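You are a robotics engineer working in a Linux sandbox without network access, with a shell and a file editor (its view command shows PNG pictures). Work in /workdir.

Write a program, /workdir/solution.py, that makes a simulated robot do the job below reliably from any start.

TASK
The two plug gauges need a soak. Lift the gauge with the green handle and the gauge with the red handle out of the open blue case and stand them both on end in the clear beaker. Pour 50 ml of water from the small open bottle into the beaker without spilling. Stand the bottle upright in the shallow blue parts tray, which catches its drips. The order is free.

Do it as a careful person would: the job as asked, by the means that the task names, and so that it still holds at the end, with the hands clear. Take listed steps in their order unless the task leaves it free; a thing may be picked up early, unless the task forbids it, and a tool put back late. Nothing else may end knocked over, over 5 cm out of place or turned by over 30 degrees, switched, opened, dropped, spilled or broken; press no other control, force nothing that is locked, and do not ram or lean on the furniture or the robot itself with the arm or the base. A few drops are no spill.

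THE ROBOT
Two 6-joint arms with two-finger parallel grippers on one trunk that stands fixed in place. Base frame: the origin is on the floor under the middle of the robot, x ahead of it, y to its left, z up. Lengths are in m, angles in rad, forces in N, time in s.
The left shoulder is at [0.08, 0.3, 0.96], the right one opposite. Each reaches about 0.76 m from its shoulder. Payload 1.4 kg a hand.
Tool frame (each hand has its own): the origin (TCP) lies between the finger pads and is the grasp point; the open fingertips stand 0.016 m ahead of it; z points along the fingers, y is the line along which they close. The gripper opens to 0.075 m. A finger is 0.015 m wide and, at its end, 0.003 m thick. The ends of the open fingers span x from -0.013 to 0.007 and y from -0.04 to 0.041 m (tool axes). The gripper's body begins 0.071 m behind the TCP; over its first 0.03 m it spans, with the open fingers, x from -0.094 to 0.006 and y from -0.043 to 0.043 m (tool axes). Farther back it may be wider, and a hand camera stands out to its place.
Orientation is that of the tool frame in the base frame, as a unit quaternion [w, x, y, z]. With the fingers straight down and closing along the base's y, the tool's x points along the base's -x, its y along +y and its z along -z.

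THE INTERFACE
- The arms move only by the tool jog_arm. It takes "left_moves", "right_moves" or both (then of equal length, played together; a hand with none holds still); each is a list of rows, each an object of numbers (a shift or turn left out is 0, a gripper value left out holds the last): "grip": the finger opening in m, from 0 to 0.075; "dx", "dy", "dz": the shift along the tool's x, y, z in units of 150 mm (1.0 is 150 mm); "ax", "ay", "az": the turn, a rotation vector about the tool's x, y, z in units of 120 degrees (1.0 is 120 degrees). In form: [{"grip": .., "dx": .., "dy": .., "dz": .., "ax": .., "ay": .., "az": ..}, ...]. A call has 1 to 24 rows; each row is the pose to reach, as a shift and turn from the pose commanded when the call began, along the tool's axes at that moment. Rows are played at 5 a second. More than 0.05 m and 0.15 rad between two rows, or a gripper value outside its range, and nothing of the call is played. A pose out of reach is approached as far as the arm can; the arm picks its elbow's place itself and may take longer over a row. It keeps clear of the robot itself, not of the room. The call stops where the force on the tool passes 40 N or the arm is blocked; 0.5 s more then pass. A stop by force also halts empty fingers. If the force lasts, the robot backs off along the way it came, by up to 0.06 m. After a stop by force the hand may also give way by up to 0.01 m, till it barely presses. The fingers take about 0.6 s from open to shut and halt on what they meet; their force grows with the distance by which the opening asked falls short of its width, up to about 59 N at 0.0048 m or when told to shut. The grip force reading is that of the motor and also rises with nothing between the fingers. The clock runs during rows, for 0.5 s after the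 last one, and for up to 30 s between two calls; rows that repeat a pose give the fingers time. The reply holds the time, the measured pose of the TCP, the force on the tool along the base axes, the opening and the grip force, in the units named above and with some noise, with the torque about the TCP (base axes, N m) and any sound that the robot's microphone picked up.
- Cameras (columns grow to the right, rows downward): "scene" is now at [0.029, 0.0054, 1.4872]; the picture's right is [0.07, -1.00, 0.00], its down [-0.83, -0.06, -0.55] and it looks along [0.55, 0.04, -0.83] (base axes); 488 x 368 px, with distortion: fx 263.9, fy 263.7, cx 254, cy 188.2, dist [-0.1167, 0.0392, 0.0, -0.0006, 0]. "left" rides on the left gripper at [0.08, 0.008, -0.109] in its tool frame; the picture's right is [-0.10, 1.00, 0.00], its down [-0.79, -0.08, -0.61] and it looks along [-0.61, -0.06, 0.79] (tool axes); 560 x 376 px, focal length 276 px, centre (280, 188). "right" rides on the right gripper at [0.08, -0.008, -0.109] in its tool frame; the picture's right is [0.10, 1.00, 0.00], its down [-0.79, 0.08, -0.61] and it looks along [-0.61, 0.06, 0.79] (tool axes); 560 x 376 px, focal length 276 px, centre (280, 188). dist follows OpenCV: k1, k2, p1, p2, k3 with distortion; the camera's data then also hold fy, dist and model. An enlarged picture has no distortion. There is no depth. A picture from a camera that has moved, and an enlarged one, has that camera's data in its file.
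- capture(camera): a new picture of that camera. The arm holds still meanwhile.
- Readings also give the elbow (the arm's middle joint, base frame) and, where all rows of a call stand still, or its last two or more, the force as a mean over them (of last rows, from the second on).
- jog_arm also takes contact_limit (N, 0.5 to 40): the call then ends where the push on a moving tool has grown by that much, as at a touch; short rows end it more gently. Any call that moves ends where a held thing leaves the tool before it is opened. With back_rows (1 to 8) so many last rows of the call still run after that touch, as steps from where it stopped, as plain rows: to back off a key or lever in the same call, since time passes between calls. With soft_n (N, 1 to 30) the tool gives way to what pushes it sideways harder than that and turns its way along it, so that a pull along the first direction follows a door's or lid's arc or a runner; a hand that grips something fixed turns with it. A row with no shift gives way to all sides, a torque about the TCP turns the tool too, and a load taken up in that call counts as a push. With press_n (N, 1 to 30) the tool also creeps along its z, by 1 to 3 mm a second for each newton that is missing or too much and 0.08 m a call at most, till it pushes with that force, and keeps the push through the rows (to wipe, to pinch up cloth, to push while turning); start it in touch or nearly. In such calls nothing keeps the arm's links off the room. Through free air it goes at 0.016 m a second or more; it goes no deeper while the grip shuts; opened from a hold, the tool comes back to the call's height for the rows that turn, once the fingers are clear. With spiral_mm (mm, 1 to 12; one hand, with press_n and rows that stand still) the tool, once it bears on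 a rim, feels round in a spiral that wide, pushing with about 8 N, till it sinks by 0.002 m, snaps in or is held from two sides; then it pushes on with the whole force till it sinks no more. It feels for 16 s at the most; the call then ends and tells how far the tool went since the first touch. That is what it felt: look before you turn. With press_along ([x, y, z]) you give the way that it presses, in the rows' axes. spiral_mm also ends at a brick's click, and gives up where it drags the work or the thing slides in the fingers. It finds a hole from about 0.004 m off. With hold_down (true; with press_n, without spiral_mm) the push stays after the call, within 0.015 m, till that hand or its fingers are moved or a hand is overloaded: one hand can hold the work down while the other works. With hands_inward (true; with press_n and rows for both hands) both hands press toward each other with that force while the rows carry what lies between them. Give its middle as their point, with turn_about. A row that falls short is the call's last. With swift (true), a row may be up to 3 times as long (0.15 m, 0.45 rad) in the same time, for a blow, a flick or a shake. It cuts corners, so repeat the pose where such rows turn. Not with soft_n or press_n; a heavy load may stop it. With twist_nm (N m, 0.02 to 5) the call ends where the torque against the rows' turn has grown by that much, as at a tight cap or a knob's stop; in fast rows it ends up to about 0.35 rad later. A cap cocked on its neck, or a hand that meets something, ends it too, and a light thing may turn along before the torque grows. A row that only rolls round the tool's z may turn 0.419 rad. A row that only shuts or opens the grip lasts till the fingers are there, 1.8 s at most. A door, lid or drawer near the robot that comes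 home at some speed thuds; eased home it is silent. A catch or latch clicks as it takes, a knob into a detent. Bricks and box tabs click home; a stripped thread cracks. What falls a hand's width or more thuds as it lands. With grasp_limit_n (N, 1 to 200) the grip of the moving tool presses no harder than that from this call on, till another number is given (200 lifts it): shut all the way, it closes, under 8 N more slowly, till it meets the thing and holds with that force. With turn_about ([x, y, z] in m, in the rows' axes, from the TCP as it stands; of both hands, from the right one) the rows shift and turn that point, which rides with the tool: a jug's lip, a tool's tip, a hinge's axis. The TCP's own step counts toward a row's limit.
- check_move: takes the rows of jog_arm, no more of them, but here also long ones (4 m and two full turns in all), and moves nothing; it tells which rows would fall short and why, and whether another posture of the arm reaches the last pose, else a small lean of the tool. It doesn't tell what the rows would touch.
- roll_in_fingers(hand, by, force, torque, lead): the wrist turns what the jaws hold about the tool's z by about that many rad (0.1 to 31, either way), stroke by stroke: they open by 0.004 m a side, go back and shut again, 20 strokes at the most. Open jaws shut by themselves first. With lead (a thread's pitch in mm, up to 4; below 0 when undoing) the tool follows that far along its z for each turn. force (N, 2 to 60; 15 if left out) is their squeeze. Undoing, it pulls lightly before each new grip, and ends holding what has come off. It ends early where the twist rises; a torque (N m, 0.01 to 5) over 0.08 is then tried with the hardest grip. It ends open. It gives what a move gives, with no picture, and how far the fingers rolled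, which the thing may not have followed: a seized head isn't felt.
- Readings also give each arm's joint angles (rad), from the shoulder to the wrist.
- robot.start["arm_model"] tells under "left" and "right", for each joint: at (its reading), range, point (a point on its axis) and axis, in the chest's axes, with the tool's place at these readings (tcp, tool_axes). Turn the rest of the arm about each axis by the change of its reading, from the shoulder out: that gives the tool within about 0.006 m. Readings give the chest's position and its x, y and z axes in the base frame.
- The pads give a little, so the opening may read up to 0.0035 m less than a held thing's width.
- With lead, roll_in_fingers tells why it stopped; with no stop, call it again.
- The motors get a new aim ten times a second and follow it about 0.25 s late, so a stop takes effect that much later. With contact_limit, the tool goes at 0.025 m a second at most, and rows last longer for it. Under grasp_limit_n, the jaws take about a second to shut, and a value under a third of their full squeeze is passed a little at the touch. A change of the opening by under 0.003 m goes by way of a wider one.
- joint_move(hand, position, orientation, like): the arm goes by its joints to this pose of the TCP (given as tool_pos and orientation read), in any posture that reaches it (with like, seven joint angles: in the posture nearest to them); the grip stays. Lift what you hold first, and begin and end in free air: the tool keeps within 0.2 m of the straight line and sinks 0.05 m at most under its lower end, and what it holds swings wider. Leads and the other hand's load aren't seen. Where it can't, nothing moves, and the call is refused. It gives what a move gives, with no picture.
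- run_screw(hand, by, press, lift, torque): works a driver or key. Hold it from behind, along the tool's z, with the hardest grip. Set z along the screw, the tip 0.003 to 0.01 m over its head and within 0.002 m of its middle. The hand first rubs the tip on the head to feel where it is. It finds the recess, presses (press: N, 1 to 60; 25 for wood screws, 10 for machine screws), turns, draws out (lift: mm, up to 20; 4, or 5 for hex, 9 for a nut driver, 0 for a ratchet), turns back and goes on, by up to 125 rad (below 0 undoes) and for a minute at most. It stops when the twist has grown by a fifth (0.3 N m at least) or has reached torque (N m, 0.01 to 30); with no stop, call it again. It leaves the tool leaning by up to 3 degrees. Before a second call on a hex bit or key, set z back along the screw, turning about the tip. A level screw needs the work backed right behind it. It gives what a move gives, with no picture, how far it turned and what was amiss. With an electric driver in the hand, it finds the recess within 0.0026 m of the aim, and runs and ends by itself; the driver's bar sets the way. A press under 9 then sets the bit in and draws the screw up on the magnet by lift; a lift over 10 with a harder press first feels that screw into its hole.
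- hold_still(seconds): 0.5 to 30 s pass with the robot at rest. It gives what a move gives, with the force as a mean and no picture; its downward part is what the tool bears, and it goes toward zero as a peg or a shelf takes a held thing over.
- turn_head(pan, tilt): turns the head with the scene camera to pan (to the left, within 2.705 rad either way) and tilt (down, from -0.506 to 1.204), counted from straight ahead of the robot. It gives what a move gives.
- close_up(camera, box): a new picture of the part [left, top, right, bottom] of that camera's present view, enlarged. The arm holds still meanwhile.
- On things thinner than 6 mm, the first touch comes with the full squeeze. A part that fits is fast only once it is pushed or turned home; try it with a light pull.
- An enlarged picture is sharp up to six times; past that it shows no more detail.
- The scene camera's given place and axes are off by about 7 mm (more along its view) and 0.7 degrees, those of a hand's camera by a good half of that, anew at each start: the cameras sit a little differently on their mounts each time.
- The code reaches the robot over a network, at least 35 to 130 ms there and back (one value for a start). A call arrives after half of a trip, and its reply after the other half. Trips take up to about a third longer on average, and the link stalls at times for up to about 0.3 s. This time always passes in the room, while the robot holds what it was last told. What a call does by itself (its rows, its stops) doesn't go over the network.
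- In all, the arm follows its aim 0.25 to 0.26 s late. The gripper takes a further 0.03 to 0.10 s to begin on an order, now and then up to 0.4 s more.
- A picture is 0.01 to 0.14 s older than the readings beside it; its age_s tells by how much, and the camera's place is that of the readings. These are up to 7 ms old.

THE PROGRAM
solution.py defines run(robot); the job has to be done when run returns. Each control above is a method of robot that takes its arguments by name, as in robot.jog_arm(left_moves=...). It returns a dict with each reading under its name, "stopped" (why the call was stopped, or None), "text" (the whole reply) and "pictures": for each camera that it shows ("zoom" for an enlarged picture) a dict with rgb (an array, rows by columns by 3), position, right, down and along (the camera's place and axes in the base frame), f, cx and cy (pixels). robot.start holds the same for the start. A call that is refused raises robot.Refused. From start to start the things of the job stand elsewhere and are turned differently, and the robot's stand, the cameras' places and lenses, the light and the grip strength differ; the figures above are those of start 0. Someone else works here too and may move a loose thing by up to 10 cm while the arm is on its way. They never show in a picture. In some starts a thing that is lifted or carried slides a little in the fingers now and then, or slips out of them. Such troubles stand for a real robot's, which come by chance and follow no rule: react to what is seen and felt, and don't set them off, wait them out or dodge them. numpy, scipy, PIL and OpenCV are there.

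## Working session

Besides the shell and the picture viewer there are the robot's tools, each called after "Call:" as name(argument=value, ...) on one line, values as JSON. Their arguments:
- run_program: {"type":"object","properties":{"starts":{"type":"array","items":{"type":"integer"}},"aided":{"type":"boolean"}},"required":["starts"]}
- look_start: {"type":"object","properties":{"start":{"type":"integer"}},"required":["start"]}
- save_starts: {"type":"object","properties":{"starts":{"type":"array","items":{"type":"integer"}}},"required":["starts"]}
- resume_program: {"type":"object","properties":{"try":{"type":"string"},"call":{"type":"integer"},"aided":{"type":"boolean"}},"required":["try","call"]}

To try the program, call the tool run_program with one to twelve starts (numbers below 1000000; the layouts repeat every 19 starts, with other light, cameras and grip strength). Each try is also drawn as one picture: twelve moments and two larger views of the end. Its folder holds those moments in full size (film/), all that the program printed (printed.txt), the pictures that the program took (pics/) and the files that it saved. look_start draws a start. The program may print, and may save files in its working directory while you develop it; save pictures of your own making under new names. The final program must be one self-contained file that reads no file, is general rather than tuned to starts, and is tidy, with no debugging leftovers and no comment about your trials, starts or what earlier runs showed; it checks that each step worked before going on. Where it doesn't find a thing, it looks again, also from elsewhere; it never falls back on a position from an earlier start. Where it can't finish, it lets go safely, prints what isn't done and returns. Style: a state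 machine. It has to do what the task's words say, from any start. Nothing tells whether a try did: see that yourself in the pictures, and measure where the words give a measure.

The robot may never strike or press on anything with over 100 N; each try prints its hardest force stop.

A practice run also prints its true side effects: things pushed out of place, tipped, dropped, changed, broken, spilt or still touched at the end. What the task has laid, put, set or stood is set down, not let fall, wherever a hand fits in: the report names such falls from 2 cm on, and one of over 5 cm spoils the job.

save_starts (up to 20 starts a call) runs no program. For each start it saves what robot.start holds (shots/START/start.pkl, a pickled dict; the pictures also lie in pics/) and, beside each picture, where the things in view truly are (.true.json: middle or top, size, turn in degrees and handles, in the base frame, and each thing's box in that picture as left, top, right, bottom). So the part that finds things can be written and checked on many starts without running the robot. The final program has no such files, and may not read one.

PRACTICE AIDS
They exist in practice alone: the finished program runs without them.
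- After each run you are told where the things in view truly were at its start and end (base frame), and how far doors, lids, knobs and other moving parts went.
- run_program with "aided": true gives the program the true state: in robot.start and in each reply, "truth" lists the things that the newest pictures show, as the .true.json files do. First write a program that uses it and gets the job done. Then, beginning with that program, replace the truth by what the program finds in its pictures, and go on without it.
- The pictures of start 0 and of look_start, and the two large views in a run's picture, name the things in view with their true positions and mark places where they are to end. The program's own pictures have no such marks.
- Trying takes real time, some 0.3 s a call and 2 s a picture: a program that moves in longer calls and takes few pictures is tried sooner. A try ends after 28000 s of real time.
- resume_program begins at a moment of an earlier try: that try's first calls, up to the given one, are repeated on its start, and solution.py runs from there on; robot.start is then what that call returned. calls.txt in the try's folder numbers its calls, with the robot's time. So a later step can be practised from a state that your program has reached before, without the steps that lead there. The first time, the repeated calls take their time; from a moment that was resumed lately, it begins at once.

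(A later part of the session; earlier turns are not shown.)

```bash
cd /workdir; cat src/p4_plan.py
```

```text
# ------------------------------------------------------------------------------------------------------------- plans

BOTTLE = np.concatenate([circle(radius, z, 12) for radius, z in
                         [(BOTTLE_RADIUS, z) for z in np.linspace(0, 0.1, 9)] + [(0.019, 0.112), (0.014, 0.123), (0.012, 0.14)]])
CARRY_Z, GAUGE_CARRY_Z, LYING_Z = BENCH_Z + 0.125, BENCH_Z + 0.072, BENCH_Z + HANDLE_FLATS / 2
HOVER, HIGH_HOVER, GRIP_HEIGHT = 0.035, 0.053, 0.083
BOTTLE_GAP, SEARCH_GAP, PICK_GAP, RELEASE_GAP = 0.047, 0.045, 0.029, 0.019
LEAST_BOTTLE_GAP, LEAST_HANDLE_GAP = 0.043, 0.0105  # below these the fingers are off the bottle's body, off a gauge's handle
LEAST_GAP = 0.008  # and below this they are empty
DROPS = np.arange(0.003, 0.018, 0.002)  # heights over the floor at which a gauge may be let go, if the fingers need room


class Layout:
    """Where the things stand on the bench; None for one that is not there."""

    def __init__(self):
        self.case = self.tray = self.bottle = self.beaker = None

    def obstacles(self, *without):
        found = Obstacles()
        if "bench" not in without:
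            found.add_box(standing((1.3, 0), z=BENCH_Z - 0.1), (2, 3, 0.2))
        edge = max([CONTROLS_Y] + [pose.p[1] + 0.08 for pose in vars(self).values() if pose is not None])
        found.add_box(standing((1.3, edge + 0.5)), (2, 1, 0.22))
        if self.case is not None:
            found.add_box(composed(self.case, CASE_LID), LID_SIZE)
            for middle, size in (*CASE_WALLS, CASE_CATCH):
                found.add_box(composed(self.case, Pose(np.array(middle), np.eye(3))), size)
        if self.tray is not None and "tray" not in without:
            found.add_box(shifted(self.tray, TRAY_SIZE[2] / 2 * UP), TRAY_SIZE)
        if self.bottle is not None and "bottle" not in without:
            found.add_cylinder(self.bottle.p, BOTTLE_RADIUS, BOTTLE_HEIGHT)
        if self.beaker is not None and "beaker" not in without:
            found.add_cylinder(self.beaker.p, BEAKER_RADIUS + 0.002, BEAKER_HEIGHT)
        return found

    def marks(self):
        """For each thing, points round a part that shows it well, and by how many pixels it may shift unheeded."""
        parts = {"case": (corners(CASE_SIZE, CASE_BOX), 3), "tray": (TRAY, 2), "beaker": (circle(0.032), 0),
                 "bottle": (np.r_[circle(0.028, 0.045), circle(0.028, 0.095)], 2)}
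        return {name: (placed(parts[name][0], pose), parts[name][1]) for name, pose in vars(self).items() if pose is not None}

    def bottle_in_tray(self):
        room = np.array(TRAY_SIZE[:2]) / 2 - BOTTLE_RADIUS
        return self.bottle is not None and (np.abs(relative(self.bottle.p, self.tray)[:2]) < room).all()

    def support_z(self, point):
        """The height of what a thing at this place lies on."""
        for thing, size, floor in ((self.case, CASE_SIZE, CASE_FLOOR), (self.tray, TRAY_SIZE, TRAY_FLOOR)):
            if thing is not None and (np.abs(relative(point, thing)[:2]) < np.array(size[:2]) / 2).all():
                return BENCH_Z + floor
        return BENCH_Z


def least_room(obstacles, body, *poses):
    return obstacles.clearance(np.concatenate([placed(body, pose) for pose in poses]))


def best_reachable(arm, options, worth=0.01):
    """The best plan of options (score, poses, plan), where ample reach is `worth` so much; None if none is in reach."""
    best, best_score = None, -math.inf
    for score, poses, plan in sorted(options, key=lambda option: -option[0]):
        if score <= best_score:
            break
        ease = arm.ease(*poses)
        if ease > 0.05 and score - worth * (1 - ease) > best_score:
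            best, best_score = plan, score - worth * (1 - ease)
    return best


def sight_room(eye, target, points):
    """How far a body stays from a line of sight; negative if it is in the way."""
    across = (points - eye) @ turn_between(UP, target - eye)[:, :2]
    return -cv2.pointPolygonTest(cv2.convexHull(1000 * across.astype(np.float32)), (0, 0), True) / 1000


def plan_bottle_grip(arm, layout):
    """Poses to see the bottle from above, to see it from close by, and to grip it."""
    obstacles, body, options = layout.obstacles("bottle"), gripper_points(WIDE_OPEN), []
    for pitch, swing in itertools.product((20, 24, 28, 33, 38), range(-70, 71, 10)):
        heading = arm.bearing(layout.bottle.p) + swing
        R, back = pointing(heading, pitch), -level(heading)
        grip = Pose(layout.bottle.p + GRIP_HEIGHT * UP - 0.002 * R[:, 2], R)
        near = shifted(grip, 0.06 * back + 0.012 * UP)
        high = Pose(grip.p + 0.11 * back + 0.12 * UP, pointing(heading, pitch + 22))
        room = least_room(obstacles, body, near, shifted(grip, 0.03 * back), grip)
        if room > 0.004:
            score = min(room, 0.022) - 1e-4 * abs(swing) - 9e-4 * pitch
            options.append((score, (high, near, grip, shifted(grip, 0.14 * UP)), (high, near, grip)))
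    return best_reachable(arm, options)


def upright_axes(axis, heading):
    """Tool axes along a heading in which a direction of the tool frame points up."""
    R = pointing(heading, 30)
    return turn_between(R @ axis, UP) @ R


def bottle_at(held, foot, heading):
    R = upright_axes(held.R[:, 2], heading)
    return Pose(foot - R @ held.p, R)


def plan_bottle_stand(arm, layout, held, place, eye):
    """The heading to set the bottle down with, so that the hand hides little of the place."""
    obstacles, body, options = layout.obstacles(), gripper_points(WIDE_OPEN), []
    for heading in arm.bearing(place) + np.arange(-70, 71, 10):
        down = bottle_at(held, place, heading)
        high, away = shifted(down, (CARRY_Z - place[2]) * UP), shifted(down, 0.02 * UP - 0.055 * level(heading))
        room = least_room(obstacles, body, down, away)
        if room > 0.002:
            score = min(room, 0.02) + 0.1 * min(sight_room(eye, place, placed(body, high)), 0.06) - 2e-5 * abs(heading + 20)
            options.append((score, (high, down, away), heading))
    return best_reachable(arm, options)


class PourPath:
    """Tool poses that tip the bottle toward a heading while its lip comes over the beaker."""

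    TILTS = np.array([0, 20, 40, 55, 70, 80, 90, 105])
    BACKS = np.array([0.09, 0.066, 0.04, 0.02, 0, -0.003, -0.003, -0.003])  # how far the lip is short of the middle
    PULLS = np.array([0.04, 0.028, 0.016, 0.008, 0, 0, 0, 0])  # and how far it is nearer to the robot, to spare reach

    def __init__(self, held, beaker, toward, skew):
        self.held, self.beaker, self.toward, self.skew = held, beaker, toward, skew
        self.body = np.r_[gripper_points(BOTTLE_GAP), placed(BOTTLE, held)]
        self.lifts = []
        for tilt in self.TILTS:
            points = placed(self.body, self.at(tilt, 0)) - beaker.p
            over = np.hypot(*points[:, :2].T) < BEAKER_RADIUS + (0.014 if tilt > 55 else 0.028)
            clear = BEAKER_HEIGHT - points[over, 2].min(initial=1) + (0.012 if tilt > 55 else 0.025)
            self.lifts.append(max(clear, (CARRY_Z - BENCH_Z + BOTTLE_HEIGHT - BEAKER_HEIGHT) * (1 - tilt / 90)))

    def at(self, tilt, lift=None):
        lift = np.interp(tilt, self.TILTS, self.lifts) if lift is None else lift
        upright, way = upright_axes(self.held.R[:, 2], self.toward + self.skew), level(self.toward)
        lip = placed(BOTTLE_HEIGHT * UP, self.held) + MOUTH_RADIUS * way @ upright
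        R = turn_about(level(self.toward + 90), tilt) @ upright
        short = np.interp(tilt, self.TILTS, self.BACKS) * way + np.interp(tilt, self.TILTS, self.PULLS) * level(0)
        return Pose(self.beaker.p + (BEAKER_HEIGHT + lift) * UP - short - R @ lip, R)

    def holding(self, held):
        return PourPath(held, self.beaker, self.toward, self.skew)

    def stream_room(self):
        """How far the fingers stay from the falling water."""
        pose = self.at(90)
        lip = placed(BOTTLE_HEIGHT * UP, composed(pose, self.held)) - MOUTH_RADIUS * UP
        points = placed(gripper_points(BOTTLE_GAP), pose)
        below = points[points[:, 2] < lip[2] + 0.002]
        return min((sight_room(top, top - UP, below) for top in (lip, lip + 0.02 * level(self.toward)) if len(below)), default=1)

    def between(self, first, last):
        return [self.at(tilt) for tilt in np.linspace(first, last, 2 + int(abs(last - first) / 4))[1:]]


def plan_pour(arm, layout, held, eye):
    """A way to pour that keeps clear of things and lets the head camera see the beaker's foot, if need be from higher up."""
    obstacles, options = layout.obstacles("beaker"), []
    for toward, skew in itertools.product(range(-150, -69, 5), (30, 38, 45, 49, 53, 57, 61, 70)):
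        for rise in (0, 0.01, 0.02):
            path = PourPath(held, shifted(layout.beaker, rise * UP), toward, skew)
            poses = [path.at(tilt) for tilt in (0, 20, 40, 55, 80, 97)]
            room, q = least_room(obstacles, path.body, *poses), arm.kinematics.solve(path.at(90))
            if room < 0.01 or q is None:
                break
            parts = arm.limbs(q) + [placed(path.body, pose) for pose in poses[-2:]]
            sight = min(sight_room(eye, layout.beaker.p + 0.025 * level(0), part) for part in parts)
            score = min(room, 0.03) + np.interp(sight, (-0.1, 0, 0.01), (-0.5, 0, 0.02)) + 3 * min(path.stream_room(), 0.02)
            options.append((score - 0.3 * np.interp(90, path.TILTS, path.lifts) - 1.8 * rise, poses, path))
            if sight > 0:
                break
    return best_reachable(arm, options, 0.025)


def plan_foot_look(arm, layout, path, tilt):
    """A pose near one of a pour path, in which the bottle does not hide the beaker's foot from the hand's camera."""
    start, obstacles, options = path.at(tilt), layout.obstacles(), []
    for aside, back in itertools.product((0, 0.015, 0.03, 0.045), (0, 0.02, 0.04)):
        pose = shifted(start, aside * (level(path.toward + 90) + 0.3 * UP) - back * level(path.toward))
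        sight = sight_room(placed(HAND_CAMERA, pose), layout.beaker.p, placed(BOTTLE, composed(pose, path.held)))
        if least_room(obstacles, path.body, pose) > 0.025:
            options.append((min(sight, 0.028) - 0.1 * (aside + back), [pose], pose))
    return best_reachable(arm, options, 0.005) or start


# How a lying gauge is gripped: where along it, with which arguments of `over_gauge`, and how far beside its middle.
Style = namedtuple("Style", "place slant lean side offset", defaults=[0])
# The way in: the heights from which the hand has its first and its last look, and the gap with which it then goes down.
Pick = namedtuple("Pick", "style first last gap")


def over_gauge(heading, slant, lean, side):
    """Tool axes for a lying gauge: the fingers slant toward its steel end, and side 1 has the camera at that end."""
    along = level(heading)
    R = pointing(heading, 90 - slant) @ turn_about(UP, 180 * (side > 0))
    return turn_about(along, lean) @ R


def gauge_grip(gauge, style):
    """The pose in which the fingertips stand beside a lying gauge, level with the underside of its handle."""
    place, slant, lean, side, offset = style
    R = over_gauge(heading_of(gauge.R[:, 0]), slant, lean, side)
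    return Pose(placed([place, offset, 0], gauge) - HANDLE_FLATS / 2 * UP - R @ FINGERTIP, R)


def end_styles(slant):
    return [Style(0.0025 - HANDLE_LENGTH / 2, slant, lean, 1) for lean in (0, -8, 8, -15, 15)]


MIDDLE_STYLES = [Style(*style) for style in
                 itertools.product((0.005, 0.02, -0.012), (0, -12, 12, -26, 26), (0, -9, 9, -18, 18), (1, -1))]
# Gaps and offsets, the roomiest first. With the largest offsets a finger lands on the gauge and rakes it from a wall.
STRADDLES = [(PICK_GAP, 0), (0.023, 0), (PICK_GAP, 0.004), (PICK_GAP, -0.004), (0.019, 0)]
RAKES = [(PICK_GAP, side * offset) for offset in (0.007, 0.01, 0.013) for side in (1, -1)]


def blurred_gripper(gap):
    """The gripper's points, drawn out along the gauge: in that direction the hand's camera is least sure."""
    points = gripper_points(gap, 9)
    return points + np.outer(np.interp(points[:, 0], (-0.003, FINGER_BACK), (-0.004, 0.004)), [1, 0, 0])


def plan_pick(arm, layout, gauge, styles, neighbour=None, least=0.004, missed=()):
    """The way to a lying gauge that is likeliest to work, of those that leave the fingers `least` room from other things.

    Each style that has missed the gauge makes the plan warier, and less ready to grip in the same place again.
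    """
    obstacles, options, wariness = layout.obstacles("bench"), [], 0.0007 * min(len(missed), 4)
    if neighbour is not None:
        obstacles.add_box(Pose(placed(GAUGE.mean(axis=0), neighbour), neighbour.R), np.ptp(GAUGE, axis=0))
    bodies, tips = {gap: blurred_gripper(gap) for gap, _ in STRADDLES}, blurred_gripper(SEARCH_GAP)
    tips = tips[tips[:, 2] > -0.01]
    for style in styles:
        ways, repeats = [], sum((style.place, style.side) == (other.place, other.side) for other in missed)
        cost = 1.5e-4 * abs(style.lean) + 7e-5 * abs(style.slant) - 0.1 * min(style.place, 0) + 0.002 * repeats
        for gap, offset in STRADDLES + RAKES * (least < 0):
            grip, play = gauge_grip(gauge, style._replace(offset=offset)), gap / 2 - HANDLE_RADIUS - abs(offset)
            low_room = least_room(obstacles, tips, shifted(grip, HOVER * UP))
            first, last = (HOVER if low_room > needed else HIGH_HOVER for needed in (0.025, 0.006))
            room = min(least_room(obstacles, tips, shifted(grip, last * UP)),
                       least_room(obstacles, bodies[gap], shifted(grip, 2 * max(-play, 0) * UP)))
            odds = ndtr((room - wariness) / 0.002) * (0.4 + 0.6 * ndtr(play / 0.002))
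            score = 0.02 * odds + 0.3 * min(room, 0.012) + 0.3 * min(room, play) - 0.1 * last - cost
            if room > least:
                ways.append((score, (shifted(grip, first * UP), grip), Pick(style._replace(offset=offset), first, last, gap)))
            if room > 0.008:
                break
        options += sorted(ways, key=lambda way: way[0])[-1:]
    return best_reachable(arm, options)


def plan_turning_places(arm, layout, view, slant):
    """Poses on plain, free bench in which a gauge can be gripped by the end of its handle.

    The best come first: midway between the bench's edges, and far enough from the lid for the hand to turn.
    """
    shade = view.shade(1.0)
    rough = np.hypot(*np.gradient(shade))
    light = np.median(view.sample(shade, circle(0.06) + layout.beaker.p))
    obstacles, spots, places = layout.obstacles("bench"), [], []
    for x, y in itertools.product(np.arange(0.36, 0.65, 0.02), np.arange(-0.48, 0.0, 0.02)):
        patch = np.concatenate([circle(radius, BENCH_Z, 24) for radius in (0.01, 0.025, 0.04, 0.055)]) + [x, y, 0]
        plain = np.sort(view.sample(rough, patch))[-4] < 0.07 and view.sample(shade, patch).min() > light - 0.7
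        if plain and view.shows(patch).all() and obstacles.clearance(patch + 0.01 * UP) > 0.02:
            spots.append((x, y))
    for x, y in spots:
        cramped = max(0.15 - obstacles.clearance(np.array([[x, y, BENCH_Z + 0.14]])), 0)
        cost = abs(x - np.median(spots, axis=0)[0]) + 0.4 * abs(y + 0.28) + 3 * cramped
        places += [(cost + 1e-3 * heading, standing((x, y), heading, LYING_Z)) for heading in (70, 85, 100)]
    places.sort(key=lambda place: place[0])
    for styles in (end_styles(slant)[:1], end_styles(slant)[1:]):
        yield from (gauge for _, gauge in places if plan_pick(arm, layout, gauge, styles))


def plan_gauge_lay(arm, layout, view, held, next_slant, carry_z):
    """The tool pose that lays the held gauge on the best turning place within reach."""
    slant, side = np.clip(math.degrees(math.asin(held.R[2, 0])), -12, 34), held.R[0, 0]
    obstacles, body = layout.obstacles("bench"), gripper_points(PICK_GAP)
    for needed in (0.025, 0.012):
        for place in plan_turning_places(arm, layout, view, next_slant):
            options = []
            for lean in (0, -8, 8, -16):
                R = over_gauge(heading_of(place.R[:, 0]), slant, lean, side)
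                down = Pose(place.p - R @ held.p, R)
                poses = Pose(standing(down.p, z=carry_z).p, R), down
                if least_room(obstacles, body, *poses) > needed:
                    options.append((-5e-4 * abs(lean), poses, down))
            down = best_reachable(arm, options)
            if down is not None:
                return down
    return None


def plan_above(arm, layout, pose):
    """A reachable pose higher up from which the arm can go straight to a pose."""
    obstacles, body, options = layout.obstacles(), gripper_points(SEARCH_GAP), []
    for lift, tip in itertools.product((0.1, 0.07, 0.04), (0, 10, 20, 30)):
        high = Pose(pose.p + lift * UP, turn_about(level(arm.bearing(pose.p) - 90), tip) @ pose.R)
        if least_room(obstacles, body, high) > 0.015:
            options.append((lift - 0.002 * tip, (high, pose), high))
    return best_reachable(arm, options) or pose


def room_in_beaker(points):
    """The least distance from the wall, for sets of points that are meant to be in or over the beaker."""
    inside = BEAKER_BORE - np.hypot(points[..., 0], points[..., 1])
    return np.maximum(inside, 3 * (points[..., 2] - BEAKER_HEIGHT)).min(axis=-1)


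def room_from_gauge(gauge, points):
    x, y, z = np.moveaxis(relative(points, gauge), -1, 0)
    across = np.hypot(y, z) - np.where(x < HANDLE_LENGTH / 2, HANDLE_RADIUS, STEEL_RADIUS)
    return depth_out(np.stack([across, -HANDLE_LENGTH / 2 - x], axis=-1)).min(axis=-1)


def foot_at(held, place, R):
    """The tool pose that brings the held gauge's steel end to a place."""
    return Pose(place - R @ placed(GAUGE_FOOT, held), R)


def plan_watch(arm, layout, eye, tried):
    """A pose, away from those tried, from which a free hand sees the beaker's mouth and does not hide it from the head."""
    mouth, obstacles, body, options = layout.beaker.p + BEAKER_HEIGHT * UP, layout.obstacles(), gripper_points(WIDE_OPEN), []
    for swing, pitch, steeper in itertools.product(range(40, 81, 8), (18, 24, 31), (16, 24, 32)):
        heading = heading_of(mouth - eye) - swing
        camera, R = mouth - 0.37 * pointing(heading, pitch)[:, 2], pointing(heading, pitch + steeper)
        pose = Pose(camera - R @ HAND_CAMERA, R)
        q = arm.kinematics.solve(pose)
        if q is not None and least_room(obstacles, body, pose) > 0.04:
            sights = [sight_room(eye, mouth + 0.04 * UP, part) for part in (*arm.limbs(q), placed(body, pose))]
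            sights.append(0.03 + sight_room(camera, mouth, placed(BOTTLE, layout.bottle)))
            score = min(*sights, 0.055) + 1e-3 * min(swing, 66) + 5e-4 * pitch + 4e-4 * steeper
            options.append((score - 0.012 * sum(np.linalg.norm(pose.p - place) < 0.035 for place in tried), [pose], pose))
    return best_reachable(arm, options)


# Tool poses with the gauge over the beaker, with its steel inside, and on the rest of its way down.
Stand = namedtuple("Stand", "score high middle way_down")


def plan_gauge_stand(arm, layout, held, standing_gauges, eye, reserve):
    """How to lower the held gauge upright into the beaker, in the head's sight and with reach in reserve.

    The first gauge goes to the far side, which leaves room for the second.
    """
    beaker, obstacles, body, options = layout.beaker.p, layout.obstacles("beaker"), gripper_points(RELEASE_GAP), []
    fingers = body[(body[:, 2] > -0.04) & (body[:, 0] > 0.006) | (body[:, 2] > 0.003)]
    inner = np.r_[fingers, fingers - [0, 0, 0.0024], placed(GAUGE, held)] - placed(GAUGE_FOOT, held)
    spots = np.array(list(itertools.product(np.arange(-0.015, 0.02, 0.002), np.arange(-0.015, 0.016, 0.003), DROPS)))
    bearing, palm = arm.bearing(beaker), body[(body[:, 2] < -0.045) & (body[:, 0] < 0.01)]
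    for swing, lean in itertools.product((0, 12, 25, 40), (0, 3, -3, -6, -10)):
        heading = max(bearing - 10, heading_of(beaker - eye) + 30) + swing
        R, flatter, half_flatter = (turn_about(level(heading + 90), lean - less) @ upright_axes(-held.R[:, 0], heading)
                                    for less in (0, 12, 5))
        feet = spots @ turn_about(UP, heading).T + BEAKER_FLOOR * UP
        points = feet[:, None] + np.r_[inner @ R.T, circle(STEEL_RADIUS, -0.008, 6)]
        room = np.min([room_in_beaker(points), *(room_from_gauge(other, beaker + points) for other in standing_gauges)], axis=0)
        scores = np.interp(room, (-0.03, 0.004, 0.0075, 0.03), (-0.06, 0.008, 0.0115, 0.014))
        scores -= np.interp(spots[:, 2], (0.003, 0.007, 0.011, 0.017), (0, 0.0015, 0.0045, 0.016)) + 0.001 * abs(lean)
        scores -= 0 if standing_gauges else 1.2 * np.hypot(spots[:, 0] - 0.019, spots[:, 1])
        best = np.argmax(scores)
        spot = beaker + feet[best]
        down = foot_at(held, spot, R)
        around = least_room(obstacles, body, down)
        if room[best] < 0.001 or around < 0.004:
            continue
        way_down = [shifted(down, height * UP) for height in (0.026, 0.014, 0.006, 0)]
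        for cost, over, within in ((0, R, R), (0.0002, flatter, R), (0.0005, flatter, half_flatter)):
            high, middle = (foot_at(held, standing(spot, z=BENCH_Z + BEAKER_HEIGHT + height).p, axes)
                            for height, axes in ((0.028, over), (-0.022, within)))
            sight = sight_room(eye, placed(GAUGE_JOINT, composed(middle, held)), placed(palm, middle))
            score = scores[best] + 0.4 * min(around, 0.016) - 2e-5 * abs(swing - 12) - cost
            score += np.interp(sight, (-0.01, 0, 0.006), (-0.012, -0.0015, 0))
            score += 0.0015 * (abs(heading - heading_of(arm.goal.R[:, 2])) < 5)
            reached = [shifted(pose, reserve * level(bearing)) for pose in (way_down[0], middle, high)]
            options.append((score, reached, Stand(score, high, middle, way_down)))
    return best_reachable(arm, options, 0.003)


def plan_slant(arm, layout, standing_gauges, eye):
    """The slant of the fingers to a gauge with which it is best stood in the beaker."""
    def score(slant):
        gauge = standing((0, 0), z=LYING_Z)
        held = seen_from(gauge_grip(gauge, end_styles(slant)[0]), gauge)
        plan = plan_gauge_stand(arm, layout, held, standing_gauges, eye, 0.012)
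        return -1 if plan is None else plan.score
    return max((22, 26, 30, 34), key=score)
```

```bash
cd /workdir; cat src/p5_job.py
```

```text
# ----------------------------------------------------------------------------------------------------------- the job

WANTED_ML, ML_TOLERANCE, ML_PER_DEGREE = 50, 4, 7
AIM_ML = WANTED_ML - 1  # a little water runs after the last reading
GAUGE_COLOURS = ("red", "green")
HEAD_POSES = [(0.15, 0.9), (-0.2, 0.8), (0.45, 1.0)]
BEAKER_HULL = np.r_[circle(0.05, -0.015), circle(0.05, 0.11)]
BOTTLE_HULL = corners((0.11, 0.11, 0.14)) + 0.07 * UP
OVER_BEAKER = np.r_[circle(0.04, 0.07), circle(0.04, 0.19)]
ROUND_MOUTH = np.r_[circle(0.06, 0.05), circle(0.06, 0.14)]
GAUGE_HULL = corners((0.16, 0.12, 0.02))
BENCH_PARTS = [corners((0.36, 0.4, 0.1), standing((0.5, y))) for y in (0.3, 0.0, -0.28)]
MOST_SETBACKS = 12

# A first look at the beaker in one place, against which later water levels are read.
Reference = namedtuple("Reference", "rim ring ml")


class Job:
    """The state machine. Each state is a method that returns the next state; a Setback leads to `recover`."""

    def __init__(self, robot):
        self.link = Link(robot)
        self.left, self.right = Arm(self.link, "left"), Arm(self.link, "right")
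        self.head, self.head_pose = Camera(self.link, "scene"), None
        self.layout, self.bare_view, self.bench_view, self.alarms = Layout(), None, None, {}
        self.task, self.setbacks = "look round", Counter()
        self.ml, self.reference, self.dry_tilt, self.path = 0.0, None, 73, None
        self.held_bottle = self.bottle_home = None
        self.held_gauge = self.colour = self.gauge = self.neighbour = self.slant = None
        self.missed_poses, self.missed_styles = [], []
        self.standing, self.feet, self.not_on_bench, self.bare_close_ups = {}, {}, set(), []
        self.error_at_beaker, self.stand, self.way_out, self.watch_places = NO_ERROR, None, [], []

    @property
    def eye(self):
        return self.head.wide.pose.p

    @property
    def droop(self):
        """How much lower than reckoned the held gauge may hang: it dangles if the fingers have slid onto its steel."""
        return 0.06 if self.right.gap < LEAST_HANDLE_GAP else 0

    def run(self):
        state = self.get_ready
        while state is not None:
            try:
                state = state()
            except MISHAPS as setback:
                print(f"Setback in '{self.task}': {setback}")
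                self.setbacks[self.task] += 1
                state = self.recover if self.setbacks["look round"] < MOST_SETBACKS else self.finish

    # States that look round and choose.

    def get_ready(self):
        """Lift the hands, and learn from the fingertips how each hand's camera sits."""
        for arm, y in ((self.left, 0.3), (self.right, -0.3)):
            way = [Pose(np.array([x, y, z]), pointing(0, 75)) for x, z in ((0.27, 1.0), (0.33, 1.06))]
            arm.move(*way[int(arm.pose.p[2] > 1):], grip=0.06)
            for _ in range(2):
                gaps, views = [], []
                for gap in (0.06, 0.02):
                    arm.set_gap(gap)
                    gaps.append(arm.gap)
                    views.append(arm.camera.look())
                seen = fit_fingertips(views, gaps, arm.pose)
                if seen is not None and np.linalg.norm(seen.p - arm.pose.p) < 0.015:
                    arm.camera.misfit -= relative(seen.p, arm.pose)
                    break
                arm.move(shifted(arm.goal, [0.04, -0.2 * y, 0.01]))
        return self.survey

    def survey(self):
        """With the hands out of the way, find the things and look into the beaker."""
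        self.task, found = "look round", Layout()
        self.park(self.left, self.right)
        for camera, view in self.views():
            lacking = self.find_things(camera, view, found)
            if not lacking:
                break
        if lacking:
            raise Setback("not found: " + ", ".join(lacking))
        self.layout = found
        self.park(self.left, self.right)
        self.inspect_beaker()
        self.setbacks["look round"] = 0
        return self.choose

    def choose(self):
        """Take up the first part of the job that is still to do."""
        todo = [task for task in self.unfinished() if self.setbacks[task] < MOST_SETBACKS]
        if not todo:
            return self.finish
        self.task = todo[0]
        if "gauge" not in self.task:
            if self.held_bottle is None:
                return self.grip_bottle
            return self.tip_bottle if self.task == "pour" else self.stand_bottle
        if self.held_bottle is not None:
            return self.put_bottle_back
        if self.held_gauge is not None:
            by_end = abs(placed([-HANDLE_LENGTH / 2, 0, 0], self.held_gauge)[0]) < 0.014
            grip_in_doubt = len(self.watch_places) % 4 == 3  # several attempts with this grip have failed
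            return self.post_watch if by_end and not grip_in_doubt and self.colour in self.task else self.lay_gauge
        self.colour = next(colour for colour in GAUGE_COLOURS if colour in self.task)
        return self.seek_gauge

    def recover(self):
        """After a setback, stop any pouring, see what the hands still hold and look round afresh."""
        self.task = "look round"
        if self.path is not None:
            self.right_bottle()
        self.leave_beaker()
        self.link.wait(0.5)
        if self.left.gap < LEAST_GAP:
            self.held_bottle = None
        if self.right.gap < LEAST_GAP:
            self.held_gauge = None
        if self.held_bottle is not None and self.left.gap < LEAST_BOTTLE_GAP:
            return self.put_bottle_back
        return self.survey

    def finish(self):
        """Set down what is still held, clear the hands and tell how things stand."""
        self.task = "let go"
        steps = [(self.held_bottle is not None, self.put_bottle_back), (self.held_gauge is not None, self.lay_gauge),
                 (True, lambda: self.let_go(self.left)), (True, lambda: self.let_go(self.right))]
        for needed, step in steps:
            try:
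                if needed:
                    step()
            except MISHAPS as setback:
                print(f"Setback in '{self.task}': {setback}")
        undone = self.unfinished()
        print(f"{self.ml:.0f} ml are in the beaker.", f"Not done: {', '.join(undone)}." if undone else "The job is done.")

    # States of the bottle.

    def grip_bottle(self):
        arm = self.left
        arm.error = NO_ERROR
        plan = plan_bottle_grip(arm, self.layout)
        if plan is None:
            raise Setback("no way to the bottle is clear")
        high, near, grip = plan
        arm.travel(high, self.layout.obstacles(), grip=WIDE_OPEN)
        self.glance()
        if fit_near_bottle(arm.camera.look(), self.layout.bottle, 0.05) is None:
            raise Setback("the bottle is not where it was")
        bottle, way = self.layout.bottle, np.zeros(3)
        for _ in range(3):
            arm.move(shifted(near, way))
            arm.settle()
            bottle = fit_near_bottle(arm.camera.look(), bottle, 0.04)
            if bottle is None:
                raise Setback("the bottle is not where it was")
            last, way = way, placed(GRIP_HEIGHT * UP, bottle) - placed(GRIP_HEIGHT * UP, self.layout.bottle)
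            if np.linalg.norm(way - last) < 0.008:
                break
        arm.move(shifted(grip, way), step=0.012)
        arm.squeeze(35)
        if not LEAST_BOTTLE_GAP < arm.gap < 0.052:
            arm.set_gap(WIDE_OPEN)
            raise Setback("the fingers missed the bottle")
        self.held_bottle, self.bottle_home = seen_from(grip, self.layout.bottle), standing(self.layout.bottle.p + way).p
        self.layout.bottle = None
        arm.move(shifted(arm.goal, 0.04 * UP), step=0.012)
        self.check_bottle()
        self.lift_bottle()
        return self.choose

    def tip_bottle(self):
        """Bring the bottle's lip over the beaker, tipped nearly as far as where water comes."""
        arm = self.left
        path = plan_pour(arm, self.layout, self.held_bottle, self.eye)
        if path is None:
            raise Setback("no way to pour is clear")
        arm.move(path.at(0))
        self.glance()
        self.check_bottle()
        self.path = path.holding(self.held_bottle)
        arm.move(*self.path.between(0, 55), swing=0.07)
        if self.ml < 5:
            arm.move(plan_foot_look(arm, self.layout, self.path, 55), step=0.015)
            arm.settle()
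            guess = spot_near_beaker(arm.camera.look(), self.layout.beaker, FOOT_RING, 0.008, 11)
            fit = fit_near_foot(arm.camera.close_up(placed(circle(0.045), guess)), guess)
            self.correct_left(fit)
        self.check_bottle()
        self.path = path.holding(self.held_bottle)
        arm.move(self.path.at(55), *self.path.between(55, self.dry_tilt), step=0.015, swing=0.04)
        arm.settle()
        self.glance()
        return self.pour

    def pour(self):
        """Tip the bottle farther little by little, and read the level each time the water has come to rest."""
        hull, tilt = placed(BEAKER_HULL, self.layout.beaker), self.dry_tilt
        start_ml, start_ring = self.ml, self.ring_place(self.head.close_up(hull))
        while self.ml < AIM_ML - 2:
            if tilt > 103:
                raise Setback("no more water comes")
            if self.check_bottle():
                self.path = self.path.holding(self.held_bottle)
            tilt += float(np.clip(0.65 * (AIM_ML - self.ml) / ML_PER_DEGREE, 0.3, 2))
            self.dry_tilt = max(tilt - 6, self.dry_tilt)
            self.left.move(self.path.at(tilt))
            readings = []
            for pause in (2.5, 1.5, 0.5, 0.5, 0.5, 0.5):
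                self.link.wait(pause)
                view = self.head.close_up(hull)
                readings.append(start_ml + self.ml_between(view, start_ring, self.ring_place(view)))
                self.ml = float(np.median(readings[-4:]))
                if self.ml < 2 or len(readings) > 2 and (max(readings) < 28 or min(readings) > WANTED_ML):
                    break
        return self.right_bottle

    def right_bottle(self):
        """Tip the bottle back the way it came."""
        path, self.path = self.path, None
        tilt = angle_between(self.left.goal.R @ path.held.R[:, 2], UP)
        self.left.move(*path.between(tilt, 0), swing=0.07)
        return self.survey

    def stand_bottle(self):
        self.carry_bottle(self.layout.tray.p + TRAY_FLOOR * UP)
        self.release_bottle(0.05)
        return self.survey

    def put_bottle_back(self):
        """Set the bottle down where it was taken from, for instance because it has slid to its neck."""
        arm = self.left
        self.sight_bottle(np.arange(0, 0.061, 0.012))
        if flat_distance(composed(arm.pose, self.held_bottle).p, self.bottle_home) > 0.02:
            self.carry_bottle(self.bottle_home)
        self.release_bottle(CARRY_Z - BENCH_Z + 0.04)
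        return self.survey

    # States of the gauges.

    def seek_gauge(self):
        for camera, view in self.views(placed(corners(CASE_SIZE, CASE_BOX), self.layout.case)):
            self.gauge = self.find_lying_gauge(camera, view, self.colour)
            if self.gauge is not None:
                others = [colour for colour in GAUGE_COLOURS if colour != self.colour and colour not in self.standing]
                self.neighbour = self.find_lying_gauge(camera, view, others[0]) if others else None
                self.slant = plan_slant(self.right, self.layout, self.standing.values(), self.eye)
                self.not_on_bench.discard(self.colour)
                return self.grip_gauge
        self.not_on_bench.add(self.colour)
        raise Setback(f"the {self.colour} gauge is not to be seen")

    def grip_gauge(self):
        """Grip the lying gauge by the end of its handle, or else by its middle to lay it down where that can be done."""
        arm, layout = self.right, self.layout
        arm.error = NO_ERROR
        lies_flat = abs(pitch_of(self.gauge)) < 5
        at_end = lies_flat and plan_pick(arm, layout, self.gauge, end_styles(self.slant), self.neighbour)
        pick = at_end or plan_pick(arm, layout, self.gauge, MIDDLE_STYLES, self.neighbour, -0.005, self.missed_styles)
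        self.missed_poses.append(self.gauge)  # it counts as missed till it is in the fingers
        if pick is None:
            raise Setback("no way to the gauge is clear")
        self.missed_styles.append(pick.style)
        gauge = self.hover_over_gauge(pick)
        grip, hover = gauge_grip(gauge, pick.style), arm.goal
        arm.set_gap(pick.gap)
        arm.move(shifted(grip, 0.012 * UP), step=0.012)
        if not arm.lower_till_touch(0.045):
            raise Setback("the fingertips met nothing")
        arm.squeeze(45)
        if not LEAST_HANDLE_GAP < arm.gap < 0.0165:
            if arm.gap > 0.002:
                arm.set_gap(pick.gap)
            raise Setback("the fingers missed the gauge's handle")
        if not lies_flat:
            grip = shifted(grip, min(arm.pose.p[2] + TIP_ROUNDING - grip.p[2], 0) * UP)
        self.held_gauge = seen_from(grip, Pose(gauge.p, gauge.R @ turn_about([1, 0, 0], 90 + pick.style.lean)))
        self.held_gauge.p[1] = 0
        self.feet[self.colour], self.missed_poses, self.missed_styles = np.zeros(3), [], []
        arm.move(hover, step=0.012)
        self.check_gauge()
        return self.post_watch if at_end else self.lay_gauge

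    def lay_gauge(self):
        """Lay the held gauge on free bench, turned so that the end of its handle can be gripped."""
        arm, carry_z = self.right, GAUGE_CARRY_Z + self.droop
        arm.error = NO_ERROR
        down = plan_gauge_lay(arm, self.layout, self.bench_view, self.held_gauge, self.slant, carry_z)
        if down is None:
            raise Setback("no free place to lay the gauge down")
        self.take_gauge_to(Pose(standing(down.p, z=carry_z).p, down.R))
        self.check_gauge()
        self.glance()
        arm.move(shifted(down, (0.015 + self.droop) * UP))
        if not arm.lower_till_touch(0.04 + self.droop):
            raise Setback("the gauge met nothing")
        arm.move(shifted(arm.goal, 0.003 * UP))
        lying = composed(arm.pose, self.held_gauge)
        arm.set_gap(PICK_GAP)
        self.held_gauge, self.gauge = None, standing(lying.p, heading_of(lying.R[:, 0]), LYING_Z)
        arm.move(shifted(down, HOVER * UP), step=0.012)
        return self.grip_gauge if self.colour in self.task and not self.setbacks[self.task] else self.survey

    def post_watch(self):
        """Set the left hand's camera to watch the beaker's mouth: with the head, it will see the gauge in depth."""
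        arm, beaker = self.left, self.layout.beaker
        arm.error = NO_ERROR
        pose = plan_watch(arm, self.layout, self.eye, self.watch_places)
        if pose is None:
            raise Setback("no place to watch the beaker from")
        self.watch_places.append(pose.p)
< truncated lines 315-352 >
...elf.stand
        self.way_out = [above[0], middle, high]
        arm.creep(Pose((high.p + middle.p) / 2, middle.R), middle)
        if self.sight_gauge(0.012) > 0.007:
            raise Setback("the gauge is not where it should be")
        arm.creep(*above)
        if arm.pose.p[2] - above[-1].p[2] > 0.007:
            raise Setback("the gauge did not go down into the beaker")
        arm.sink_to(down.p[2])
        self.feel_gauge()
        self.feet[self.colour] = placed(GAUGE_FOOT, composed(arm.pose, self.held_gauge)) - self.layout.beaker.p
        arm.set_gap(RELEASE_GAP)
        self.held_gauge, self.watch_places = None, []
        self.link.wait(0.5)
        self.leave_beaker()
        return self.survey

    def grip_anew(self):
        print("The gauge sits badly in the fingers; it is laid down to be gripped anew.")
        self.setbacks[self.task] += 1
        return self.lay_gauge if self.setbacks[self.task] < MOST_SETBACKS else self.survey

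    def plan_stand(self, reserve):
        return plan_gauge_stand(self.right, self.layout, self.held_gauge, self.standing.values(), self.eye, reserve)

    # Looking.

    def unfinished(self):
        tasks = ["pour"] if self.ml < WANTED_ML - ML_TOLERANCE else []
        if not self.layout.bottle_in_tray():
            tasks.append("stand the bottle")
        return tasks + [f"stand the {colour} gauge" for colour in GAUGE_COLOURS if colour not in self.standing]

    def views(self, *parts):
        """Ever more pictures of the bench: from the head, its parts enlarged, with the head turned, from free hands."""
        for pan, tilt in HEAD_POSES:
            if self.head_pose != (pan, tilt):
                self.link.call("turn_head", pan=pan, tilt=tilt)
                self.head_pose, self.reference = (pan, tilt), None
            self.bare_view = self.head.look()
            if self.held_gauge is None:  # a hand that holds a gauge waits over the bench and hides it
                self.bench_view = self.bare_view
            yield self.head, self.head.wide
            for points in (*parts, *BENCH_PARTS) if (pan, tilt) == HEAD_POSES[0] else ():
                yield self.head, self.head.close_up(points)
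        for arm, held, y in ((self.left, self.held_bottle, 0.2), (self.right, self.held_gauge, -0.2)):
            if held is None:
                place = np.array([0.28, y, 1.03])
                arm.travel(Pose(place, pointing(arm.bearing(place), 85)), self.layout.obstacles())
                yield arm.camera, arm.camera.look()
                self.park(arm)

    def find_things(self, camera, view, found):
        """Add what a view shows to a layout. Returns the names of the things that it still lacks."""
        def closer(guesses, hull, fit, least):
            fits = []
            for guess in guesses[:4]:
                fits.append(fit(camera.close_up(placed(hull, guess)), guess))
                if fits[-1].share > least + 0.2:
                    break
            return best_of(fits, least)

        found.case = found.case or find_case(view)
        found.tray = found.tray or found.case and find_tray(view, found.case)
        found.beaker = found.beaker or closer(spot_beakers(view), BEAKER_HULL, fit_rim, 0.48)
        if self.held_bottle is None:
            found.bottle = found.bottle or closer(spot_bottles(view), BOTTLE_HULL, fit_standing_bottle, 0.33)
        return [name for name, pose in vars(found).items() if pose is None and not (name == "bottle" and self.held_bottle)]

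    def find_lying_gauge(self, camera, view, colour):
        guesses = [guess for guess in spot_gauges(view, colour) if flat_distance(guess.p, self.layout.beaker.p) > BEAKER_RADIUS]
        finds = (find_resting_gauge(camera.close_up(placed(GAUGE_HULL, guess)), colour, self.layout, self.missed_poses)
                 for guess in guesses)
        return next((gauge for gauge in finds if gauge is not None), None)

    def glance(self):
        """Make sure that none of the things in sight has been moved. An alarm that proved false is not raised again."""
        view, bodies = self.head.look(), []
        for arm in (self.left, self.right):
            bodies += [*arm.limbs(arm.q), placed(gripper_points(arm.gap), arm.pose)]
        if self.held_bottle is not None:
            bodies.append(placed(BOTTLE, composed(self.left.pose, self.held_bottle)))
        if self.held_gauge is not None:
            bodies.append(placed(GAUGE, composed(self.right.pose, self.held_gauge)))
        hidden = ndimage.binary_dilation(view.mask(*bodies), iterations=4)
        for name, (points, play) in self.layout.marks().items():
            place = points.mean(axis=0)
            false_before = flat_distance(self.alarms.get((self.task, name), UP), place) < 0.003
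            if not false_before and likeness(self.bare_view, view, view.mask(points), hidden, play) < 0.55:
                self.alarms[self.task, name] = place
                raise Setback(f"the {name} has been moved")

    def inspect_beaker(self):
        """See which gauges stand in the beaker, and read the water level as long as the pouring is not over."""
        beaker = self.layout.beaker
        view = self.head.close_up(placed(BEAKER_HULL, beaker))
        expected = {*self.standing, *self.not_on_bench}  # these count even if the other gauge hides most of them
        poses = {colour: find_standing_gauge(view, colour, beaker, foot, 0.1 if colour in expected else 0.45)
                 for colour, foot in self.feet.items()}
        self.standing = {colour: pose for colour, pose in poses.items() if pose is not None}
        if self.standing or self.held_bottle is None and "pour" not in self.unfinished():
            return
        if self.reference is None or flat_distance(self.reference.rim.p, beaker.p) > 0.004:
            rim = refit_rim(view, beaker).pose
            self.reference = Reference(rim, self.ring_place(view) - rim.p, self.ml)
        else:
            ring = self.ring_place(view) - refit_rim(view, self.reference.rim).pose.p
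            ml = self.reference.ml + self.ml_between(view, self.reference.ring, ring)
            ml = (ml + self.ml) / 2 if abs(ml - self.ml) < ML_TOLERANCE else ml
            self.ml = ml if ml > ML_TOLERANCE else 0.0

    def ring_place(self, view):
        """Where the beaker's foot ring seems to lie; water shifts it."""
        beaker = self.layout.beaker
        fit = fit_foot_ring(view, shifted(beaker, self.ml * refraction(view, beaker)))
        if fit.share < 0.2 or flat_distance(fit.pose.p, beaker.p) > 0.01:
            raise Setback("the beaker's foot does not show where it was")
        return fit.pose.p

    def ml_between(self, view, ring_before, ring):
        step = refraction(view, self.layout.beaker)
        return float((ring - ring_before) @ step / (step @ step))

    def correct_left(self, fit):
        """Correct the left arm's readings by where its camera sees the beaker."""
        arm, before = self.left, self.left.error
        arm.learn_error(fit.pose.p, fit.pose.R[:, 2], self.layout.beaker.p, UP)
        if fit.share < 0.35 or np.linalg.norm(arm.error.p - before.p) > 0.045:
            arm.error = before
            raise Setback("the hand's camera does not see the beaker where it was")

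    def views_over_beaker(self):
        return [camera.close_up(placed(OVER_BEAKER, self.layout.beaker)) for camera in (self.head, self.left.camera)]

    def sight_gauge(self, within):
        """Correct the right arm's readings by where the head and the left hand see its gauge. Returns by how far."""
        self.glance()
        views, gauge = self.views_over_beaker(), composed(self.right.pose, self.held_gauge)
        fits = [spot_held_gauge(bare, view, self.colour, gauge, within) for bare, view in zip(self.bare_close_ups, views)]
        joint, way, discord = cross_sights(views, [fit.pose for fit in fits])
        if min(fit.share for fit in fits) < 0.3 or discord > 0.006 or angle_between(way, gauge.R[:, 0]) > 15:
            raise Setback("the cameras do not both see the gauge over the beaker")
        self.right.learn_error(placed(GAUGE_JOINT, gauge), gauge.R[:, 0], joint, way)
        return np.linalg.norm(joint - placed(GAUGE_JOINT, gauge))

    def sight_bottle(self, slides=(0, 0.012)):
        """See how the bottle sits in the fingers, given how far down it may have slid. Returns whether it has slid."""
        arm, before = self.left, self.held_bottle
        fit = fit_held_bottle(arm.camera.look(), composed(arm.pose, before), slides)
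        seen = seen_from(arm.pose, fit.pose)
        if fit.share < 0.35 or np.linalg.norm(seen.p - before.p) < 0.0035:
            return False
        self.held_bottle = seen
        return True

    def check_bottle(self):
        """Make sure that the fingers still hold the bottle's body. Returns whether it has slid."""
        if self.left.gap < LEAST_BOTTLE_GAP:
            raise Setback("the bottle slipped in the fingers")
        return self.sight_bottle()

    def feel_gauge(self):
        if self.right.gap < LEAST_GAP:
            raise Setback("the gauge slipped out of the fingers")

    def check_gauge(self):
        """Make sure that the gauge is still held, and see how it sits in the fingers."""
        arm = self.right
        self.feel_gauge()
        fit = fit_held_gauge(arm.camera.look(), self.colour, composed(arm.pose, self.held_gauge))
        if fit.share > 0.35:
            self.held_gauge = seen_from(arm.pose, fit.pose)

    # Moves that several states share.

    def park(self, *arms):
        """Take hands out of the head camera's way, with what they hold."""
        for arm in arms:
            side = 1 if arm is self.left else -1
            goal = Pose(np.array([0.2, 0.48 * side, 1.03]), pointing(52 * side, 65))
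            if arm is self.left and self.held_bottle is not None:
                self.lift_bottle()
                arm.move(bottle_at(self.held_bottle, np.array([0.44, 0.36, CARRY_Z]), 0))
            elif arm is self.right and self.held_gauge is not None:
                if arm.goal.p[1] > -0.37:
                    arm.error = NO_ERROR
                    self.take_gauge_to(Pose(np.array([0.5, -0.4, 1.0]), pointing(-12, 50)))
            elif np.linalg.norm(arm.goal.p - goal.p) > 0.03:
                arm.rise(BENCH_Z + (0.18 if arm is self.left else 0.13))
                arm.error = NO_ERROR
                arm.travel(goal, self.layout.obstacles())

    def hover_over_gauge(self, pick):
        """Bring the right hand over the lying gauge, guided by its own camera. Returns the gauge as that sees it."""
        arm, gauge = self.right, self.gauge
        hover = shifted(gauge_grip(gauge, pick.style), pick.first * UP)
        if flat_distance(arm.pose.p, hover.p) > 0.1:
            arm.travel(plan_above(arm, self.layout, hover), self.layout.obstacles(), grip=SEARCH_GAP)
            self.glance()
            arm.move(hover)
        else:
            arm.travel(hover, self.layout.obstacles(), grip=SEARCH_GAP)
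        for _ in range(4):
            arm.settle()
            seen = fit_near_gauge(arm.camera.look(), self.colour, gauge, 0.065)
            if seen is None or angle_between(seen.R[:, 0], self.gauge.R[:, 0]) > 25:
                raise Setback("the gauge is not where it was")
            gauge = Pose(np.r_[seen.p[:2], gauge.p[2]], pitched(heading_of(seen.R[:, 0]), pitch_of(gauge)))
            before, hover = hover, shifted(gauge_grip(gauge, pick.style), pick.last * UP)
            arm.move(shifted(hover, (before.p[2] - hover.p[2]) * UP), hover)
            if np.linalg.norm(hover.p - before.p) < 0.007:
                break
        return gauge

    def take_gauge_to(self, pose, turn_first=False):
        """Carry the held gauge low over the middle of the bench, where it stays within reach if it slips.

        Over the case it goes in short legs, since a gauge that has come to dangle would catch on the wall.
        """
        arm, droop = self.right, self.droop
        arm.rise(GAUGE_CARRY_Z + droop)
        route = arm.route(pose, self.layout.obstacles(), arm.gap, placed(GAUGE, self.held_gauge), turn_first)
        while route:
            if self.droop > droop:
                raise Setback("the gauge's handle slipped out of the fingers")
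            over_case = flat_distance(arm.goal.p, self.layout.case.p) < 0.14 and arm.goal.p[2] < BENCH_Z + 0.115
            leg = route[:2] if over_case else route
            arm.play(leg)
            route = route[len(leg):]

    def leave_beaker(self):
        """Take the right hand up out of the beaker, if it is in there."""
        way, self.way_out = [pose for pose in self.way_out if pose.p[2] > self.right.goal.p[2] + 0.004], []
        self.right.move(*way, step=0.008)

    def lift_bottle(self):
        """Bring the held bottle upright and up to where it clears everything."""
        arm = self.left
        bottle = composed(arm.goal, self.held_bottle)
        if bottle.p[2] < CARRY_Z - 0.01 or angle_between(bottle.R[:, 2], UP) > 5:
            arm.move(bottle_at(self.held_bottle, standing(bottle.p, z=CARRY_Z).p, heading_of(arm.goal.R[:, 2])))
            arm.settle(0.005)

    def carry_bottle(self, place):
        """Bring the held bottle to just over a place."""
        arm = self.left
        heading = plan_bottle_stand(arm, self.layout, self.held_bottle, place, self.eye)
        if heading is None:
            raise Setback("no way to set the bottle down is clear")
        self.lift_bottle()
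        for height in (CARRY_Z - place[2], 0.035):
            arm.move(bottle_at(self.held_bottle, place + height * UP, heading), step=0.02)
            arm.settle(0.004)
            self.sight_bottle(np.arange(0, 0.061, 0.012))
            self.glance()
        arm.move(bottle_at(self.held_bottle, place + 0.012 * UP, heading), step=0.01)

    def release_bottle(self, depth):
        """Feel down till the bottle stands, let it go and draw the hand back."""
        arm = self.left
        if not arm.lower_till_touch(depth):
            raise Setback("the bottle met nothing")
        self.glance()
        arm.set_gap(WIDE_OPEN)
        self.held_bottle, self.layout.bottle = None, standing(composed(arm.pose, self.held_bottle).p)
        arm.move(shifted(arm.goal, 0.02 * UP - 0.055 * level(heading_of(arm.goal.R[:, 2]))), step=0.012)

    def let_go(self, arm):
        """Park a hand; a thing that it still holds is first lowered onto whatever is below."""
        if arm is self.left and self.held_bottle is not None or arm is self.right and self.held_gauge is not None:
            self.park(arm)
            arm.lower_till_touch(0.25, step=0.005)
            arm.set_gap(WIDE_OPEN)
            if arm is self.left:
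                self.held_bottle = None
            else:
                self.held_gauge = None
            arm.move(shifted(arm.goal, 0.03 * UP - 0.06 * arm.goal.R[:, 2]), step=0.012)
        self.park(arm)


def run(robot):
    Job(robot).run()
```

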